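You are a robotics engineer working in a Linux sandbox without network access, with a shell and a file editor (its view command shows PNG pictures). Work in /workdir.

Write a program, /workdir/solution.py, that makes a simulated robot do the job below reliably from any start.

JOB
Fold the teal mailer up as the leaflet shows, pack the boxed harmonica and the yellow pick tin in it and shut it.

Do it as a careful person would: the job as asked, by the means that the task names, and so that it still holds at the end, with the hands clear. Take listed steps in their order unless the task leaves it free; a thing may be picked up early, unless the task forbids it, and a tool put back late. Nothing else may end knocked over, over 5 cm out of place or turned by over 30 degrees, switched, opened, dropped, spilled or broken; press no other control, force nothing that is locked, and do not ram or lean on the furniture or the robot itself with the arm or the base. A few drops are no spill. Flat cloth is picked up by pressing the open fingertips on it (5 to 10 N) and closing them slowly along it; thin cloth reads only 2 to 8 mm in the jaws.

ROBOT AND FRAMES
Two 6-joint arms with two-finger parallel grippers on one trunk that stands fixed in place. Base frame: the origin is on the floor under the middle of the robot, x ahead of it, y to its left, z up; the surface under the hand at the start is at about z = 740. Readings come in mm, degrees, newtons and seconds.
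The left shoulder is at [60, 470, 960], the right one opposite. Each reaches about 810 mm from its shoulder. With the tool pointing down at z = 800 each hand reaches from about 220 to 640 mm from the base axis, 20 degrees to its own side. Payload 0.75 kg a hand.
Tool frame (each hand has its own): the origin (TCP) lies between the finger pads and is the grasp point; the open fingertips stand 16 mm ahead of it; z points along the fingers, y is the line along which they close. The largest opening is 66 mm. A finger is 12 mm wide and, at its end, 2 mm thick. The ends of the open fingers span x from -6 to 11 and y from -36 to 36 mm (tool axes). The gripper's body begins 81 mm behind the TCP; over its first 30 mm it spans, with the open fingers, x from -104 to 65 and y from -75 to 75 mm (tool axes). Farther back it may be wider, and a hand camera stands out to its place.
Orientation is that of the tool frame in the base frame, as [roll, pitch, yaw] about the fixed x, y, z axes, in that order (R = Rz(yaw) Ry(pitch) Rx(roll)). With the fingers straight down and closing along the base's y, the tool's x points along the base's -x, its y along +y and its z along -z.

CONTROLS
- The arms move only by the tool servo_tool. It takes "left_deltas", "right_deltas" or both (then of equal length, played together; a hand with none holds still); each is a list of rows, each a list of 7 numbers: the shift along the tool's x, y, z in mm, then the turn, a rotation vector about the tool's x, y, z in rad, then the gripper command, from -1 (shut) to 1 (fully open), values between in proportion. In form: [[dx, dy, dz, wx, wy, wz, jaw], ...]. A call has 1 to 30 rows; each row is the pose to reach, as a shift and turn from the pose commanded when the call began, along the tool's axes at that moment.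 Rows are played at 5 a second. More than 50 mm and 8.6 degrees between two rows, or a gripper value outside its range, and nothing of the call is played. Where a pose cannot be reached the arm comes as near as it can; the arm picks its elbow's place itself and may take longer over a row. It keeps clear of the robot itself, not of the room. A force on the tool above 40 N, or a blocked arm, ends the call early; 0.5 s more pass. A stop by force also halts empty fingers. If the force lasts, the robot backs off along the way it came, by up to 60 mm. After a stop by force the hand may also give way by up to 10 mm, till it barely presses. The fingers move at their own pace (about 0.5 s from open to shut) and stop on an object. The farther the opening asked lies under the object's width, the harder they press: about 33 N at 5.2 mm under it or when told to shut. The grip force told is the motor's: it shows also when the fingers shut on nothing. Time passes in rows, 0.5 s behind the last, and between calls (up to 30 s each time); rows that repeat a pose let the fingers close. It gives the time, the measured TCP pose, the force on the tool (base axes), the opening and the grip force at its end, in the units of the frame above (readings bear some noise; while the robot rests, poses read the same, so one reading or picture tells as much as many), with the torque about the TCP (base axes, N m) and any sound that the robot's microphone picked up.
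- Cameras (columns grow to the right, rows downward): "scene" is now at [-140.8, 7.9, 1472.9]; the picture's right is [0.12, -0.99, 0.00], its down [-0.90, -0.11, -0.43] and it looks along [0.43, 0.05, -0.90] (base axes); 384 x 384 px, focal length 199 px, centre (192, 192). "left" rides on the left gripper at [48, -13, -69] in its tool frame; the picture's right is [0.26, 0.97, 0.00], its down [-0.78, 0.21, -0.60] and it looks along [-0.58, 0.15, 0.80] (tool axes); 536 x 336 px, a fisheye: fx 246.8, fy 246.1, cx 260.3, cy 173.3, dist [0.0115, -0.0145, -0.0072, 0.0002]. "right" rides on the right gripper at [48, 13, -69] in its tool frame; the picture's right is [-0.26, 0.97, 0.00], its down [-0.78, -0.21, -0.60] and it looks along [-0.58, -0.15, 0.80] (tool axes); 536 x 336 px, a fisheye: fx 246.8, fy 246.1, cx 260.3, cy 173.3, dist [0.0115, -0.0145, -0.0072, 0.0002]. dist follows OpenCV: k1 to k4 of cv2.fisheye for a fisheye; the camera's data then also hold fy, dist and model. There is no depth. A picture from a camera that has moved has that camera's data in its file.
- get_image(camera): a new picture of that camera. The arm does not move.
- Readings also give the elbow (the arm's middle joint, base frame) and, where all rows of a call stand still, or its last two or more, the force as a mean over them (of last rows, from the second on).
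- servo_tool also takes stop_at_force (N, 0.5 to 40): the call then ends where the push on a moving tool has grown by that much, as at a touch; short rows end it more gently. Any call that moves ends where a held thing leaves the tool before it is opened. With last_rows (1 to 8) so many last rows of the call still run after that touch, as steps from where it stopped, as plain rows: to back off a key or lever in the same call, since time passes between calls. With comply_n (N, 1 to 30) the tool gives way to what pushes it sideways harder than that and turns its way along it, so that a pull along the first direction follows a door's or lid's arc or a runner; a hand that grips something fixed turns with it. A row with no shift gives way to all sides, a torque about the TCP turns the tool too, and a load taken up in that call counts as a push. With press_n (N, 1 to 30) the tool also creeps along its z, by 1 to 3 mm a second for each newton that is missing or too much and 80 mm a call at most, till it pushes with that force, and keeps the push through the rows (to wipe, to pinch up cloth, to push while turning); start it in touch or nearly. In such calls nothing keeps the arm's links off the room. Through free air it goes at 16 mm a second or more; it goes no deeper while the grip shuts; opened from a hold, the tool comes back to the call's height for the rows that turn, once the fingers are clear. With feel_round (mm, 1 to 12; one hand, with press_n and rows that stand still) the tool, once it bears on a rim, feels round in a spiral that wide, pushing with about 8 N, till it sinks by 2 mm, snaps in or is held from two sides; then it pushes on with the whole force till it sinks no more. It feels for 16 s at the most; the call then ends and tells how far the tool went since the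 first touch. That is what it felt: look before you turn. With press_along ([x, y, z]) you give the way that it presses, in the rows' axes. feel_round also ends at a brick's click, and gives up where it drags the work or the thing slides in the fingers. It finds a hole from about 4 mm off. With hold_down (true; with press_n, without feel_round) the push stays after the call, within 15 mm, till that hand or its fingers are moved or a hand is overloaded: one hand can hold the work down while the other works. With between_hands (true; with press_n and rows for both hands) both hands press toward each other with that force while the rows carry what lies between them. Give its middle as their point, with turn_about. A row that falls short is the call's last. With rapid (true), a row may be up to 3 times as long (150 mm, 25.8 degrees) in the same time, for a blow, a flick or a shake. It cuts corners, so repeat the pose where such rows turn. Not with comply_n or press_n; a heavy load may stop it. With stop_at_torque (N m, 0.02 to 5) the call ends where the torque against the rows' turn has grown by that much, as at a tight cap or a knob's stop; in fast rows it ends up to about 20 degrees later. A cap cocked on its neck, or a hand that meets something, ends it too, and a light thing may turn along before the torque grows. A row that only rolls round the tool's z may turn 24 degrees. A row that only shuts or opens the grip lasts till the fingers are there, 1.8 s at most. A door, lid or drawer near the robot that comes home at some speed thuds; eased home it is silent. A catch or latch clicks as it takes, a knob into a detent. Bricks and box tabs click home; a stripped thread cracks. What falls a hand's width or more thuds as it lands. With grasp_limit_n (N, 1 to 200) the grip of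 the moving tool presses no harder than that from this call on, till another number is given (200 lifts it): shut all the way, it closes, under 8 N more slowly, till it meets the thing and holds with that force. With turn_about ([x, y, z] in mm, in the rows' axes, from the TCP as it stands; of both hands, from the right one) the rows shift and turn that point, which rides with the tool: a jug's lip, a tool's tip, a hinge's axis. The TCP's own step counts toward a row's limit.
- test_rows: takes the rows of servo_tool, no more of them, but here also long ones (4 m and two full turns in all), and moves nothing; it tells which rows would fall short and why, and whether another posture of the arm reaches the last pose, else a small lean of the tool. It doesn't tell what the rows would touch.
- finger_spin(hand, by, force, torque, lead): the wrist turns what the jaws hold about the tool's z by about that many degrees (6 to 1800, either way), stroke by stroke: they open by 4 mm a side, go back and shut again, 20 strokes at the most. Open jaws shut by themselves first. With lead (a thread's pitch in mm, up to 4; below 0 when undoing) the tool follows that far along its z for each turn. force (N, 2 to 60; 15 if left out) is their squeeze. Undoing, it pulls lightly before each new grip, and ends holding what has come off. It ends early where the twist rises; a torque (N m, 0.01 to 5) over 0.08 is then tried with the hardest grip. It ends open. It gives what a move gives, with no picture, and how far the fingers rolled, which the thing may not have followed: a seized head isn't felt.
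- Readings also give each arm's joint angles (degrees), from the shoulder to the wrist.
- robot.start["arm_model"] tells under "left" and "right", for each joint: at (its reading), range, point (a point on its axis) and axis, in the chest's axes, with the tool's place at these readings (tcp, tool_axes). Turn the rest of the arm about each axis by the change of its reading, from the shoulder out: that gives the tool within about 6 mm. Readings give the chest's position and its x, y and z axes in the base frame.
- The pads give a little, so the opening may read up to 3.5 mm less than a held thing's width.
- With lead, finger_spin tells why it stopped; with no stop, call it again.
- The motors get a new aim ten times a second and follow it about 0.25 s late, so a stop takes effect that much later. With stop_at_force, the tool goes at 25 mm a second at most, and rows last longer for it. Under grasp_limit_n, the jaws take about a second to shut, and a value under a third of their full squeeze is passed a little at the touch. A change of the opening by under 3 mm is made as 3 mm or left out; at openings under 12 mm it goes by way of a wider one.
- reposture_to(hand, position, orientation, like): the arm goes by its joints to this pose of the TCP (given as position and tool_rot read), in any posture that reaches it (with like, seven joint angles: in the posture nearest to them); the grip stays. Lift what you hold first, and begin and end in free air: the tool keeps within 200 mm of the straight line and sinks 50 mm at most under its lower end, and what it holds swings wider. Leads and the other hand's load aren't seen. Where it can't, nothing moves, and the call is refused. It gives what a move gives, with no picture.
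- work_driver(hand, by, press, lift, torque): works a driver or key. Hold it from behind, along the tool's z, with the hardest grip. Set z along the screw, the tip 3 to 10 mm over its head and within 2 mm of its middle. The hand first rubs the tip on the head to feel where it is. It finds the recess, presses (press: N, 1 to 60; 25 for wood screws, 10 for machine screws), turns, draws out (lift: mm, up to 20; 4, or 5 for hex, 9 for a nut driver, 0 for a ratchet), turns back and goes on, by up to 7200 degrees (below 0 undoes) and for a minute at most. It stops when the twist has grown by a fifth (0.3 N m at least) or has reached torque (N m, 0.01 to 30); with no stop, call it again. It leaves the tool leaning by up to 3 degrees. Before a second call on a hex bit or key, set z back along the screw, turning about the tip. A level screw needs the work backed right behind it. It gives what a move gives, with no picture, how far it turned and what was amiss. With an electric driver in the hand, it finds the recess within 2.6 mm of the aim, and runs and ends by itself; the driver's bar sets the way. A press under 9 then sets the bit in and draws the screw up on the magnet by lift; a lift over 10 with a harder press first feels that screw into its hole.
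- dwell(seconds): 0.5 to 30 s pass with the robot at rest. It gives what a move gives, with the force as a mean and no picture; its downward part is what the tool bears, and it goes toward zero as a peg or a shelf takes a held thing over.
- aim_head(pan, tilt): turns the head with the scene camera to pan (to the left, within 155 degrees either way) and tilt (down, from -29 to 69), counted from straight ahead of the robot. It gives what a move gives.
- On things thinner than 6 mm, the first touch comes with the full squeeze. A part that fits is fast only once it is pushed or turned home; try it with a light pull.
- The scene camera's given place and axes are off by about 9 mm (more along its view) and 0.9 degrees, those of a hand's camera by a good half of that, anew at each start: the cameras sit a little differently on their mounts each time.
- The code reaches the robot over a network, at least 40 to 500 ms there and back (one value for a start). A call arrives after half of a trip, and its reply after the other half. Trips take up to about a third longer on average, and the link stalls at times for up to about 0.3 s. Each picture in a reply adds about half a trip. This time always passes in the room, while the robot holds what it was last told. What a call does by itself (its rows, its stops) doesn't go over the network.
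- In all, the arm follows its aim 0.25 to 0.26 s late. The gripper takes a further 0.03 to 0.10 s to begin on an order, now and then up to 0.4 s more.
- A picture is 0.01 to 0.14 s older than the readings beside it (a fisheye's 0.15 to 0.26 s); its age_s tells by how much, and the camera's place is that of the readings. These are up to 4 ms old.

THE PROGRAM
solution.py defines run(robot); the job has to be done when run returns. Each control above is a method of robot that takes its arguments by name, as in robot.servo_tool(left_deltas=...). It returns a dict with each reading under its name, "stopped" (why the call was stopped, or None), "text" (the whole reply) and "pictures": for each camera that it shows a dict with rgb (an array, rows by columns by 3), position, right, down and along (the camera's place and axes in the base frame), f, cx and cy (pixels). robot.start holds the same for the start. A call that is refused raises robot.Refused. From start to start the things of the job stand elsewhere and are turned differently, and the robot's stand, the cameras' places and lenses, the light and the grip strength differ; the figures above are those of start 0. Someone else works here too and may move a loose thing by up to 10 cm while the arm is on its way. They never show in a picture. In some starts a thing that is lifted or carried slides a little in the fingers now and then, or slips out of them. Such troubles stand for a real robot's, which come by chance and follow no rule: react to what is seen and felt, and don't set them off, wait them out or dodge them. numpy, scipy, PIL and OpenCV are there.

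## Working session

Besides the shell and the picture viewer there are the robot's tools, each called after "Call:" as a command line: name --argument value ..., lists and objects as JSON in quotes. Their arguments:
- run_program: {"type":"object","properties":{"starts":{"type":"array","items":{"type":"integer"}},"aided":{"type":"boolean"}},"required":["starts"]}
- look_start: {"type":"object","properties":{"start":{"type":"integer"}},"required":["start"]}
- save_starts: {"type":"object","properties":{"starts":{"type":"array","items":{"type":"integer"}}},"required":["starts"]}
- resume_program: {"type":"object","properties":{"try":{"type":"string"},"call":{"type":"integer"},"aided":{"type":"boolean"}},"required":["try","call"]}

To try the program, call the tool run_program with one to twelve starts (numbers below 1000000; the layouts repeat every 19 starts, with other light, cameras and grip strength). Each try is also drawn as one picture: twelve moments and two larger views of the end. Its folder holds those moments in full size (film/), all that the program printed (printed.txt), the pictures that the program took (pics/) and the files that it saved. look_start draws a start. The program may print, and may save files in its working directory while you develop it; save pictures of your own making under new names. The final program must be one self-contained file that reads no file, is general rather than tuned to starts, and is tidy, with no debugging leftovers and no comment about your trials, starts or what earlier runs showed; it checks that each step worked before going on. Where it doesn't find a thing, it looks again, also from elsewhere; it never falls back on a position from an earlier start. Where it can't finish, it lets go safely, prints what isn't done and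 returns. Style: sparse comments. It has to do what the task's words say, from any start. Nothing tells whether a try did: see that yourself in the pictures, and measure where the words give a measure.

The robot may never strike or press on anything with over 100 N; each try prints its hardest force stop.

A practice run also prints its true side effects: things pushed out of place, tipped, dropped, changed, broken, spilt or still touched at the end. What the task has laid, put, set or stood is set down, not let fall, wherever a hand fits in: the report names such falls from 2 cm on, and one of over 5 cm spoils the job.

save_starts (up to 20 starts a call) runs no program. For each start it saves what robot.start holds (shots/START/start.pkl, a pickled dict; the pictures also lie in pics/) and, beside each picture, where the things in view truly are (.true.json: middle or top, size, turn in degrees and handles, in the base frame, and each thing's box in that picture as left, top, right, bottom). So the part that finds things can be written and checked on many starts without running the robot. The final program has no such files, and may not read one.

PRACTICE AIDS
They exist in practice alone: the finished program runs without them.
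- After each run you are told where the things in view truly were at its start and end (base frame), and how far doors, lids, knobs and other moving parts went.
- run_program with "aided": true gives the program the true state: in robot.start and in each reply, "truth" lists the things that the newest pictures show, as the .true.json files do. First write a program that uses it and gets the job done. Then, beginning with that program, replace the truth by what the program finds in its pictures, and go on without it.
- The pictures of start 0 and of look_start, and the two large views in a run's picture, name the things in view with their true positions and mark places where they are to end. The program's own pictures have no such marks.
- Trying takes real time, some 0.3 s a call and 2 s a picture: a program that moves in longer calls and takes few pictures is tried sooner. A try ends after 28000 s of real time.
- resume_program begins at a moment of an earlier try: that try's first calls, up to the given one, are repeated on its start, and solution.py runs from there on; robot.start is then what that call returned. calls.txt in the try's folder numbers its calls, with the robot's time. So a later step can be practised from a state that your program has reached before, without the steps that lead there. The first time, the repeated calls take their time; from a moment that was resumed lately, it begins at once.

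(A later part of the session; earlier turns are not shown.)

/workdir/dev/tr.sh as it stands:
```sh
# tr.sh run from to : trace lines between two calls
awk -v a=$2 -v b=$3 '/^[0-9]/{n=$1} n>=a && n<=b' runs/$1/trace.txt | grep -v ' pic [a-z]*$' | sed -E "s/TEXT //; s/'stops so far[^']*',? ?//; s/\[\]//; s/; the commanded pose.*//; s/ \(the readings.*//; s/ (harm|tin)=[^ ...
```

Call:
run_program --starts '[27,35,26,31]' --aided true

```text
start 27: the program ran to its end; ended at 1261 s after 541 calls; force stops 1, the hardest at 40 N; side effects: none; picture: runs/060_start27/film.png
truly, at the start (base frame, mm): teal mailer middle [265.0, -22.0, 741.0], turned -115.0 degrees; boxed harmonica middle [449.0, 383.0, 750.0], turned 116.0 degrees; teal mailer inside top [269.0, -24.0, 743.0], turned -115.0 degrees; yellow pick tin middle [335.0, -280.0, 748.0], turned -90.0 degrees; teal mailer right lid wing middle [374.0, -183.0, 741.0], turned to 0.0 degrees (shut 90.0, open 0.0); teal mailer lid middle [416.0, -92.0, 741.0], turned to -0.0 degrees (shut 90.0, open 0.0); teal mailer back wall middle [341.0, -58.0, 741.0], turned to -0.0 degrees (shut 90.0, open 0.0); teal mailer right back ear middle [294.0, -155.0, 741.0], turned to 0.0 degrees (shut 90.0, open 0.0); teal mailer tuck flap middle [487.0, -126.0, 741.0], turned to -0.0 degrees (shut 90.0, open 0.0); teal mailer left lid wing middle [458.0, -2.0, 741.0], turned to 0.0 degrees (shut 90.0, open 0.0); teal mailer right outer wall middle [215.0, -130.0, 741.0], turned to -0.0 degrees (shut 90.0, open 0.0); teal mailer left back ear middle [386.0, 41.0, 741.0], turned to 0.0 degrees (shut 90.0, open 0.0); teal mailer right wall top middle [200.0, -161.0, 741.0], turned to 0.0 degrees (shut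 90.0, open 0.0); teal mailer right inner wall middle [186.0, -191.0, 741.0], turned to 0.0 degrees (shut 90.0, open 0.0); teal mailer left outer wall middle [315.0, 86.0, 741.0], turned to -0.0 degrees (shut 90.0, open 0.0); teal mailer left inner wall middle [344.0, 147.0, 741.0], turned to 0.0 degrees (shut 90.0, open 0.0)
truly, at the end (base frame, mm): teal mailer right wall top middle [254.0, -111.0, 802.0], turned to 91.2 degrees (shut 90.0, open 0.0); teal mailer right outer wall middle [252.0, -114.0, 772.0], turned to 89.6 degrees (shut 90.0, open 0.0); teal mailer right lid wing middle [260.0, -103.0, 778.0], turned to 94.0 degrees (shut 90.0, open 0.0); teal mailer right inner wall middle [256.0, -107.0, 772.0], turned to 88.2 degrees (shut 90.0, open 0.0); teal mailer left wall top middle [339.0, 37.0, 802.0], turned to 93.0 degrees (shut 90.0, open 0.0); teal mailer back wall middle [342.0, -63.0, 772.0], turned to 91.2 degrees (shut 90.0, open 0.0); teal mailer lid middle [297.0, -37.0, 800.0], turned to 91.4 degrees (shut 90.0, open 0.0); teal mailer left outer wall middle [341.0, 40.0, 772.0], turned to 89.6 degrees (shut 90.0, open 0.0); teal mailer left inner wall middle [337.0, 34.0, 772.0], turned to 86.3 degrees (shut 90.0, open 0.0); orange t-shirt middle [556.0, -435.0, 776.0], its own corners (two of the hem, then the upper outer ends) [[560.0, -514.0, 745.0], [552.0, -442.0, 745.0], [654.0, -386.0, 745.0], [479.0, -490.0, 745.0]], the middle of its top edge [579.0, -351.0, 749.0], 20% lying open; shirt basket middle [565.0, -438.0, 785.0], turned 0.0 degrees; teal mailer front wall middle [250.0, -10.0, 772.0], turned to 89.2 degrees (shut 90.0, open 0.0)
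truly, parts that move: teal mailer right lid wing turns from 90 (shut) to 0 (open) degrees: 0 at the start, -0.7 to 161.1 on the way, 94 at the end; teal mailer lid turns from 90 (shut) to 0 (open) degrees: -0 at the start, -16.8 to 91.4 on the way, 91.4 at the end; teal mailer back wall turns from 90 (shut) to 0 (open) degrees: -0 at the start, -0 to 145 on the way, 91.2 at the end; teal mailer right back ear turns from 90 (shut) to 0 (open) degrees: 0 at the start, -31.1 to 150.9 on the way, 89.5 at the end; teal mailer tuck flap turns from 90 (shut) to 0 (open) degrees: -0 at the start, -0 to 118.7 on the way, 88.2 at the end; teal mailer left lid wing turns from 90 (shut) to 0 (open) degrees: 0 at the start, -2.6 to 161.4 on the way, 94.8 at the end; teal mailer right outer wall turns from 90 (shut) to 0 (open) degrees: -0 at the start, -0 to 90.5 on the way, 89.6 at the end; teal mailer left back ear turns from 90 (shut) to 0 (open) degrees: 0 at the start, -19.9 to 147.5 on the way, 89.5 at the end
Trying to raise the back wall: stopped in row 6 (right hand): the force on the tool passed its limit at 40 N (the readings are from after the stop); the commanded pose is now the measured one
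 at call 125
END

start 35: the program ran to its end; ended at 975 s after 459 calls; force stops 0; side effects: none; picture: runs/060_start35/film.png
truly, at the start (base frame, mm): teal mailer middle [321.0, 17.0, 741.0], turned -124.0 degrees; boxed harmonica middle [373.0, 398.0, 750.0], turned -51.0 degrees; teal mailer inside top [324.0, 15.0, 743.0], turned -124.0 degrees; yellow pick tin middle [285.0, -280.0, 748.0], turned -90.0 degrees; teal mailer right back ear middle [328.0, -119.0, 741.0], turned to 0.0 degrees (shut 90.0, open 0.0); teal mailer right lid wing middle [403.0, -158.0, 741.0], turned to 0.0 degrees (shut 90.0, open 0.0); teal mailer right outer wall middle [254.0, -82.0, 741.0], turned to -0.0 degrees (shut 90.0, open 0.0); teal mailer right wall top middle [235.0, -110.0, 741.0], turned to 0.0 degrees (shut 90.0, open 0.0); teal mailer back wall middle [390.0, -30.0, 741.0], turned to -0.0 degrees (shut 90.0, open 0.0); teal mailer right inner wall middle [217.0, -137.0, 741.0], turned to 0.0 degrees (shut 90.0, open 0.0); teal mailer lid middle [459.0, -76.0, 741.0], turned to -0.0 degrees (shut 90.0, open 0.0); teal mailer right front ear middle [191.0, -27.0, 741.0], turned to -0.0 degrees (shut 90.0, open 0.0); teal mailer left front ear middle [313.0, 153.0, 741.0], turned to -0.0 degrees (shut 90.0, open 0.0); teal mailer left inner wall middle [425.0, 171.0, 741.0], turned to 0.0 degrees (shut 90.0, open 0.0); teal mailer left wall top middle [406.0, 144.0, 741.0], turned to 0.0 degrees (shut 90.0, open 0.0); teal mailer tuck flap middle [524.0, -120.0, 741.0], turned to -0.0 degrees (shut 90.0, open 0.0)
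truly, at the end (base frame, mm): teal mailer right wall top middle [251.0, -109.0, 802.0], turned to 91.4 degrees (shut 90.0, open 0.0); teal mailer right outer wall middle [249.0, -112.0, 772.0], turned to 89.6 degrees (shut 90.0, open 0.0); teal mailer right lid wing middle [257.0, -101.0, 778.0], turned to 95.4 degrees (shut 90.0, open 0.0); teal mailer right inner wall middle [253.0, -106.0, 772.0], turned to 88.0 degrees (shut 90.0, open 0.0); teal mailer left wall top middle [337.0, 38.0, 802.0], turned to 90.8 degrees (shut 90.0, open 0.0); orange t-shirt middle [506.0, -435.0, 776.0], its own corners (two of the hem, then the upper outer ends) [[510.0, -514.0, 745.0], [502.0, -442.0, 745.0], [604.0, -386.0, 745.0], [429.0, -490.0, 745.0]], the middle of its top edge [528.0, -351.0, 749.0], 20% lying open; teal mailer back wall middle [339.0, -62.0, 772.0], turned to 91.1 degrees (shut 90.0, open 0.0); teal mailer lid middle [294.0, -36.0, 800.0], turned to 91.5 degrees (shut 90.0, open 0.0); shirt basket middle [515.0, -438.0, 785.0], turned 0.0 degrees; teal mailer left outer wall middle [338.0, 41.0, 772.0], turned to 89.5 degrees (shut 90.0, open 0.0); teal mailer left inner wall middle [335.0, 35.0, 772.0], turned to 88.5 degrees (shut 90.0, open 0.0); teal mailer front wall middle [247.0, -8.0, 772.0], turned to 89.3 degrees (shut 90.0, open 0.0); mailer leaflet middle [688.0, 93.0, 873.0], turned -91.0 degrees
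truly, parts that move: teal mailer right back ear turns from 90 (shut) to 0 (open) degrees: 0 at the start, -30.2 to 150.4 on the way, 89.5 at the end; teal mailer right lid wing turns from 90 (shut) to 0 (open) degrees: 0 at the start, 0 to 162.8 on the way, 95.4 at the end; teal mailer right outer wall turns from 90 (shut) to 0 (open) degrees: -0 at the start, -0 to 90.5 on the way, 89.6 at the end; teal mailer right wall top turns from 90 (shut) to 0 (open) degrees: 0 at the start, 0 to 91.9 on the way, 91.4 at the end; teal mailer back wall turns from 90 (shut) to 0 (open) degrees: -0 at the start, -0 to 144.2 on the way, 91.1 at the end; teal mailer right inner wall turns from 90 (shut) to 0 (open) degrees: 0 at the start, 0 to 110.6 on the way, 88 at the end; teal mailer lid turns from 90 (shut) to 0 (open) degrees: -0 at the start, -17.8 to 91.5 on the way, 91.5 at the end; teal mailer right front ear turns from 90 (shut) to 0 (open) degrees: -0 at the start, -27.9 to 147.7 on the way, 89.5 at the end
END

start 26: the program ran to its end; ended at 1033 s after 499 calls; force stops 0; side effects: none; picture: runs/060_start26/film.png
truly, at the start (base frame, mm): teal mailer middle [336.0, -39.0, 741.0], turned -121.0 degrees; boxed harmonica middle [434.0, 366.0, 750.0], turned 48.0 degrees; teal mailer inside top [340.0, -41.0, 743.0], turned -121.0 degrees; yellow pick tin middle [335.0, -280.0, 748.0], turned -90.0 degrees; teal mailer left front ear middle [322.0, 96.0, 741.0], turned to -0.0 degrees (shut 90.0, open 0.0); teal mailer right back ear middle [351.0, -175.0, 741.0], turned to 0.0 degrees (shut 90.0, open 0.0); teal mailer right outer wall middle [275.0, -141.0, 741.0], turned to -0.0 degrees (shut 90.0, open 0.0); teal mailer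 back wall middle [408.0, -83.0, 741.0], turned to -0.0 degrees (shut 90.0, open 0.0); teal mailer left wall top middle [415.0, 92.0, 741.0], turned to 0.0 degrees (shut 90.0, open 0.0); teal mailer right wall top middle [257.0, -170.0, 741.0], turned to 0.0 degrees (shut 90.0, open 0.0); teal mailer left inner wall middle [433.0, 120.0, 741.0], turned to 0.0 degrees (shut 90.0, open 0.0); teal mailer left outer wall middle [398.0, 63.0, 741.0], turned to -0.0 degrees (shut 90.0, open 0.0); teal mailer right inner wall middle [240.0, -198.0, 741.0], turned to 0.0 degrees (shut 90.0, open 0.0); teal mailer right front ear middle [210.0, -89.0, 741.0], turned to -0.0 degrees (shut 90.0, open 0.0); teal mailer right lid wing middle [428.0, -210.0, 741.0], turned to 0.0 degrees (shut 90.0, open 0.0); teal mailer front wall middle [265.0, 4.0, 741.0], turned to 0.0 degrees (shut 90.0, open 0.0)
truly, at the end (base frame, mm): teal mailer right wall top middle [266.0, -104.0, 803.0], turned to 89.5 degrees (shut 90.0, open 0.0); teal mailer right outer wall middle [264.0, -107.0, 772.0], turned to 89.5 degrees (shut 90.0, open 0.0); teal mailer right lid wing middle [271.0, -96.0, 778.0], turned to 93.5 degrees (shut 90.0, open 0.0); teal mailer right inner wall middle [268.0, -101.0, 773.0], turned to 89.8 degrees (shut 90.0, open 0.0); teal mailer left wall top middle [351.0, 44.0, 802.0], turned to 93.5 degrees (shut 90.0, open 0.0); teal mailer back wall middle [354.0, -57.0, 772.0], turned to 91.2 degrees (shut 90.0, open 0.0); teal mailer lid middle [308.0, -30.0, 800.0], turned to 91.3 degrees (shut 90.0, open 0.0); teal mailer left outer wall middle [352.0, 47.0, 772.0], turned to 89.6 degrees (shut 90.0, open 0.0); teal mailer left inner wall middle [349.0, 40.0,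 772.0], turned to 85.8 degrees (shut 90.0, open 0.0); orange t-shirt middle [556.0, -435.0, 776.0], its own corners (two of the hem, then the upper outer ends) [[560.0, -514.0, 745.0], [552.0, -442.0, 745.0], [654.0, -386.0, 745.0], [479.0, -490.0, 745.0]], the middle of its top edge [578.0, -351.0, 749.0], 20% lying open; shirt basket middle [565.0, -438.0, 785.0], turned 0.0 degrees; teal mailer front wall middle [261.0, -3.0, 772.0], turned to 89.2 degrees (shut 90.0, open 0.0)
truly, parts that move: teal mailer left front ear turns from 90 (shut) to 0 (open) degrees: -0 at the start, -32.8 to 140 on the way, 89.5 at the end; teal mailer right back ear turns from 90 (shut) to 0 (open) degrees: 0 at the start, -32 to 153.2 on the way, 89.5 at the end; teal mailer right outer wall turns from 90 (shut) to 0 (open) degrees: -0 at the start, -0 to 90.5 on the way, 89.5 at the end; teal mailer back wall turns from 90 (shut) to 0 (open) degrees: -0 at the start, -0 to 146.4 on the way, 91.2 at the end; teal mailer left wall top turns from 90 (shut) to 0 (open) degrees: 0 at the start, 0 to 99.3 on the way, 93.5 at the end; teal mailer right wall top turns from 90 (shut) to 0 (open) degrees: 0 at the start, 0 to 97.6 on the way, 89.5 at the end; teal mailer left inner wall turns from 90 (shut) to 0 (open) degrees: 0 at the start, 0 to 106.9 on the way, 85.8 at the end; teal mailer left outer wall turns from 90 (shut) to 0 (open) degrees: -0 at the start, -1.5 to 90.4 on the way, 89.6 at the end
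END

start 31: the program ran to its end; ended at 1073 s after 462 calls; force stops 0; side effects: none; picture: runs/060_start31/film.png
truly, at the start (base frame, mm): teal mailer middle [342.0, -42.0, 741.0], turned -57.0 degrees; boxed harmonica middle [428.0, 423.0, 750.0], turned 67.0 degrees; teal mailer inside top [345.0, -40.0, 743.0], turned -57.0 degrees; yellow pick tin middle [335.0, -280.0, 748.0], turned -90.0 degrees; teal mailer right outer wall middle [406.0, -143.0, 741.0], turned to -0.0 degrees (shut 90.0, open 0.0); teal mailer right front ear middle [330.0, -178.0, 741.0], turned to -0.0 degrees (shut 90.0, open 0.0); teal mailer right wall top middle [424.0, -171.0, 741.0], turned to 0.0 degrees (shut 90.0, open 0.0); teal mailer right inner wall middle [442.0, -199.0, 741.0], turned to 0.0 degrees (shut 90.0, open 0.0); teal mailer left back ear middle [353.0, 93.0, 741.0], turned to 0.0 degrees (shut 90.0, open 0.0); teal mailer right back ear middle [470.0, -89.0, 741.0], turned to 0.0 degrees (shut 90.0, open 0.0); teal mailer left outer wall middle [278.0, 58.0, 741.0], turned to -0.0 degrees (shut 90.0, open 0.0); teal mailer left wall top middle [259.0, 86.0, 741.0], turned to 0.0 degrees (shut 90.0, open 0.0); teal mailer front wall middle [271.0, -88.0, 741.0], turned to 0.0 degrees (shut 90.0, open 0.0); teal mailer left inner wall middle [241.0, 114.0, 741.0], turned to 0.0 degrees (shut 90.0, open 0.0); teal mailer left lid wing middle [429.0, 131.0, 741.0], turned to 0.0 degrees (shut 90.0, open 0.0); teal mailer back wall middle [413.0, 3.0, 741.0], turned to -0.0 degrees (shut 90.0, open 0.0)
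truly, at the end (base frame, mm): teal mailer right wall top middle [245.0, -107.0, 802.0], turned to 93.3 degrees (shut 90.0, open 0.0); teal mailer right outer wall middle [243.0, -110.0, 772.0], turned to 89.6 degrees (shut 90.0, open 0.0); teal mailer right lid wing middle [251.0, -100.0, 778.0], turned to 93.7 degrees (shut 90.0, open 0.0); teal mailer right inner wall middle [247.0, -104.0, 772.0], turned to 86.0 degrees (shut 90.0, open 0.0); teal mailer left wall top middle [333.0, 38.0, 802.0], turned to 90.7 degrees (shut 90.0, open 0.0); teal mailer back wall middle [334.0, -62.0, 772.0], turned to 91.2 degrees (shut 90.0, open 0.0); teal mailer lid middle [289.0, -35.0, 800.0], turned to 91.3 degrees (shut 90.0, open 0.0); teal mailer left outer wall middle [335.0, 41.0, 772.0], turned to 89.5 degrees (shut 90.0, open 0.0); teal mailer left inner wall middle [331.0, 35.0, 772.0], turned to 88.7 degrees (shut 90.0, open 0.0); orange t-shirt middle [556.0, -435.0, 776.0], its own corners (two of the hem, then the upper outer ends) [[560.0, -514.0, 745.0], [552.0, -442.0, 745.0], [654.0, -386.0, 745.0], [479.0, -490.0, 745.0]], the middle of its top edge [578.0, -351.0, 749.0], 20% lying open; shirt basket middle [565.0, -438.0, 785.0], turned 0.0 degrees; teal mailer front wall middle [243.0, -7.0, 772.0], turned to 89.2 degrees (shut 90.0, open 0.0)
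truly, parts that move: teal mailer right outer wall turns from 90 (shut) to 0 (open) degrees: -0 at the start, -0 to 90.5 on the way, 89.6 at the end; teal mailer right front ear turns from 90 (shut) to 0 (open) degrees: -0 at the start, -27.9 to 148.6 on the way, 89.5 at the end; teal mailer right wall top turns from 90 (shut) to 0 (open) degrees: 0 at the start, 0 to 98.2 on the way, 93.3 at the end; teal mailer right inner wall turns from 90 (shut) to 0 (open) degrees: 0 at the start, 0 to 111.4 on the way, 86 at the end; teal mailer left back ear turns from 90 (shut) to 0 (open) degrees: 0 at the start, -32.2 to 146.8 on the way, 89.5 at the end; teal mailer right back ear turns from 90 (shut) to 0 (open) degrees: 0 at the start, -22.6 to 149.3 on the way, 89.5 at the end; teal mailer left outer wall turns from 90 (shut) to 0 (open) degrees: -0 at the start, -0 to 90.4 on the way, 89.5 at the end; teal mailer left wall top turns from 90 (shut) to 0 (open) degrees: 0 at the start, 0 to 99.4 on the way, 90.7 at the end
END
```

```bash
cd /workdir && bash dev/tr.sh 060_start27 34 126 | grep -vE 'see 2 far(48|125)' | cut -c1-130 | awk 'NR<=34 || NR>=68'; for d in runs/060*; do echo $d glides $(grep -c 'glide:' $d/trace.txt) stuck $(grep -E 'glide:[0-9]+ [lr][0-9]+:[^ ]+ e[^ ]+ w[0-9.]+( [^lr]|$| $)' $d/trace.txt | wc -l) drags $(grep -cE 'drag:[0-9]+ l4:' $d/trace.txt); grep -E 'fold_ear:[0-9]+ [lr][789]:' $d/trace.txt | head -4 | cut -d' ' -f3,4 | tr '\n' ' '; echo; done
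```

```text
   # see 2 far16 150/175-24 274,-18,-24 jump 0,0,0 err 9,4,1
35 drag:1031 l4:117,110,13 e-1,-2,3 w0.0 r4:119,-112,8 e1,0,-2 w0.0
36 settle:353 l1:120,110,12 e2,-2,2 w0.0
37 settle:353 l1:116,112,9 e-2,0,-1 w0.0
38 settle:353 l1:117,112,10 e-1,0,0 w0.0
39 settle:353 r1:119,-111,10 e1,1,0 w0.0
40 drag:1034 l3:118,111,4 e0,1,1 w0.0 r3:119,-112,2 e1,-2,-1 w0.0
41 glide:1008 l2:46,68,4 e-2,11,1 w0.0 r2:129,-138,2 e5,-10,-1 w0.0
42 glide:1013 l1:46,67,4 e0,0,0 w0.0
43 glide:1013 r1:129,-138,2 e0,0,0 w0.0
44 glide:1008 l3:47,67,4 e-1,9,0 w0.0 r3:130,-136,2 e5,-8,-2 w0.0
45 glide:1013 l1:48,65,4 e1,-1,0 w0.0
46 glide:1013 r1:129,-136,2 e0,0,0 w0.0
47 glide:1008 l2:48,61,4 e0,3,-1 w0.0 r2:127,-128,3 e2,0,-3 w0.0
48 glide:1008 l3:51,55,4 e0,7,-1 w0.0 r3:122,-120,2 e2,-2,-3 w0.0
49 glide:1013 l1:52,55,4 e0,0,0 w0.0
50 glide:1008 l2:55,48,6 e3,0,0 w0.0 r2:122,-119,3 e2,0,-2 w0.0 box=265/-23/-25/1/0
51 glide:1008 l2:58,49,6 e0,-2,0 w0.0 r2:121,-117,3 e0,-1,-2 w0.0 box=267/-22/-26/1/0
52 glide:1008 l2:63,53,7 e0,-3,1 w0.0 r2:121,-115,3 e0,-1,-2 w0.0 box=272/-21/-27/1/0
53 glide:1008 l2:69,58,7 e-1,-2,2 w0.0 r2:122,-114,3 e0,-1,-1 w0.0 box=276/-19/-28/1/0
54 glide:1008 l2:75,62,7 e0,-2,2 w0.0 r2:122,-112,3 e0,-2,-1 w0.0 box=280/-17/-29/1/0
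55 glide:1008 l2:82,65,7 e0,-2,2 w0.0 r2:123,-110,3 e1,-2,-1 w0.0 box=286/-15/-31/1/0
56 glide:1008 l2:87,68,7 e0,-3,3 w0.0 r2:123,-108,3 e1,-2,0 w0.0 box=291/-12/-33/1/0
57 glide:1008 l3:97,76,8 e2,0,3 w0.0 r3:123,-102,3 e1,0,0 w0.0 box=301/-7/-35/1/0
58 glide:1008 l3:105,81,8 e2,0,4 w0.0 r3:122,-98,3 e1,0,0 w0.0 box=309/-2/-38/1/0
59 glide:1008 l3:113,85,8 e2,-1,4 w0.0 r3:121,-95,3 e1,-1,0 w0.0 box=317/3/-40/1/0
60 glide:1008 l3:120,89,8 e2,-1,4 w0.0 r3:120,-90,3 e2,0,0 w0.0 box=324/7/-42/1/0
61 drag:1040 l5:118,125,41 e0,0,-2 w0.0 r5:119,-124,42 e1,1,-1 w0.0 box=326/8/-42/1/0
62 survey:949 l27:-207,170,242 e3,-1,2 w65.5 r27:214,-224,241 e0,1,1 w65.9
   # see 2 far16 550/551-0 335,11,-42 jump -13,-9,5 err 9,3,0
65 drag:1029 l25:118,124,44 e0,-1,1 w0.0 r25:119,-124,41 e1,1,-2 w0.0
   # see 2 far16 158/181-30 334,13,-42 jump -1,1,0 err 8,5,0
68 drag:1031 l4:117,110,13 e-1,-2,3 w0.0 r4:119,-112,10 e1,0,0 w0.0
69 settle:353 l1:114,111,8 e-4,-1,-2 w0.0
104 raise_front:1102 l28:-46,29,56 e-6,-1,-5 w65.9 F=67
105 raise_front:1103 l30:-11,61,40 w25.5 F=137 Lfe=-4 Rfe=-4
106 raise_front:1103 l30:-5,61,33 w25.9 F=148 Lfe=-34 Rfe=-34
107 raise_front:1103 l1:-4,61,33 e-6,-9,3 w25.9 Lfe=-35 Rfe=-35
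108 raise_front:1104 l17:-57,71,52 e2,1,-1 w24.4 F=87 Lfe=-16 Rfe=-16
109 raise_front:1105 l5:-75,122,125 e-1,0,0 w24.4
110 unpin:965 r9:36,1,58 e-1,-1,-3 w65.9 box=336/6/-44/0/0
111 unpin:966 r28:195,-225,241 e3,1,1 w65.9
112 survey:949 l11:-206,193,241 e1,-2,1 w65.9 r11:195,-226,240 e2,0,0 w65.9
   # see 2 far16 559/562-0 346,9,-44 jump 0,2,-1 err 10,3,0 *F=85(87)
== 2 raise the back wall (after call 114)
115 hover:923 l14:65,76,59 e0,-2,2 w65.9
   # see 1 far0 145/148-3 345,12,-44 jump -1,3,0 err 9,6,0
117 pin:959 l3:69,54,16 e0,0,3 w65.9
118 settle:353 l1:70,56,13 e1,2,0 w65.9
119 pin:960 l7:73,53,9 e3,3,5 w65.9 box=337/5/-44/0/0
120 hover:923 r30:128,-162,133 w65.9
121 hover:923 r20:87,-122,69 e1,0,-1 w65.9
   # see 1 far0 130/136-4 348,7,-44 jump 3,-5,-1 err 11,2,0 Rfe=-13(-16)
123 pry:1075 r3:87,-116,32 e1,-1,2 w65.9
124 settle:353 r1:87,-116,29 e1,-1,-1 w65.9
125 pry:1076 r9:88,-114,26 e2,-8,1 w65.5 ['stopped in row 6 (right hand): the force on the tool passed its limit at 40 N
   # TROUBLE stopped in row 6 (right hand): the force on the tool passed its limit at 40 N
126 retreat:1562 l3:67,55,10 e0,0,1 w65.9 
runs/060_start26 glides 44 stuck 10 drags 3
l8:86,110,22 e0,0,-2 l8:-80,114,23 e0,0,-1 r8:84,-111,24 e0,3,0 r8:-80,-113,24 e-1,1,0 
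runs/060_start27 glides 33 stuck 8 drags 2
l8:83,113,23 e-1,2,-1 l8:-80,113,24 e0,0,0 l8:-27,111,23 e-2,1,-1 r8:85,-116,24 e2,-1,0 
runs/060_start31 glides 12 stuck 1 drags 1
l8:81,116,24 e2,0,0 l8:-79,114,21 e0,-1,-3 r8:89,-110,23 e1,1,-1 r8:-79,-112,22 e-2,3,-2 
runs/060_start35 glides 10 stuck 0 drags 1
l8:85,112,21 e1,-1,-3 l8:-80,116,23 e-2,1,-1 r8:83,-114,23 e0,2,-1 r8:-79,-114,23 e-2,1,-1 
```

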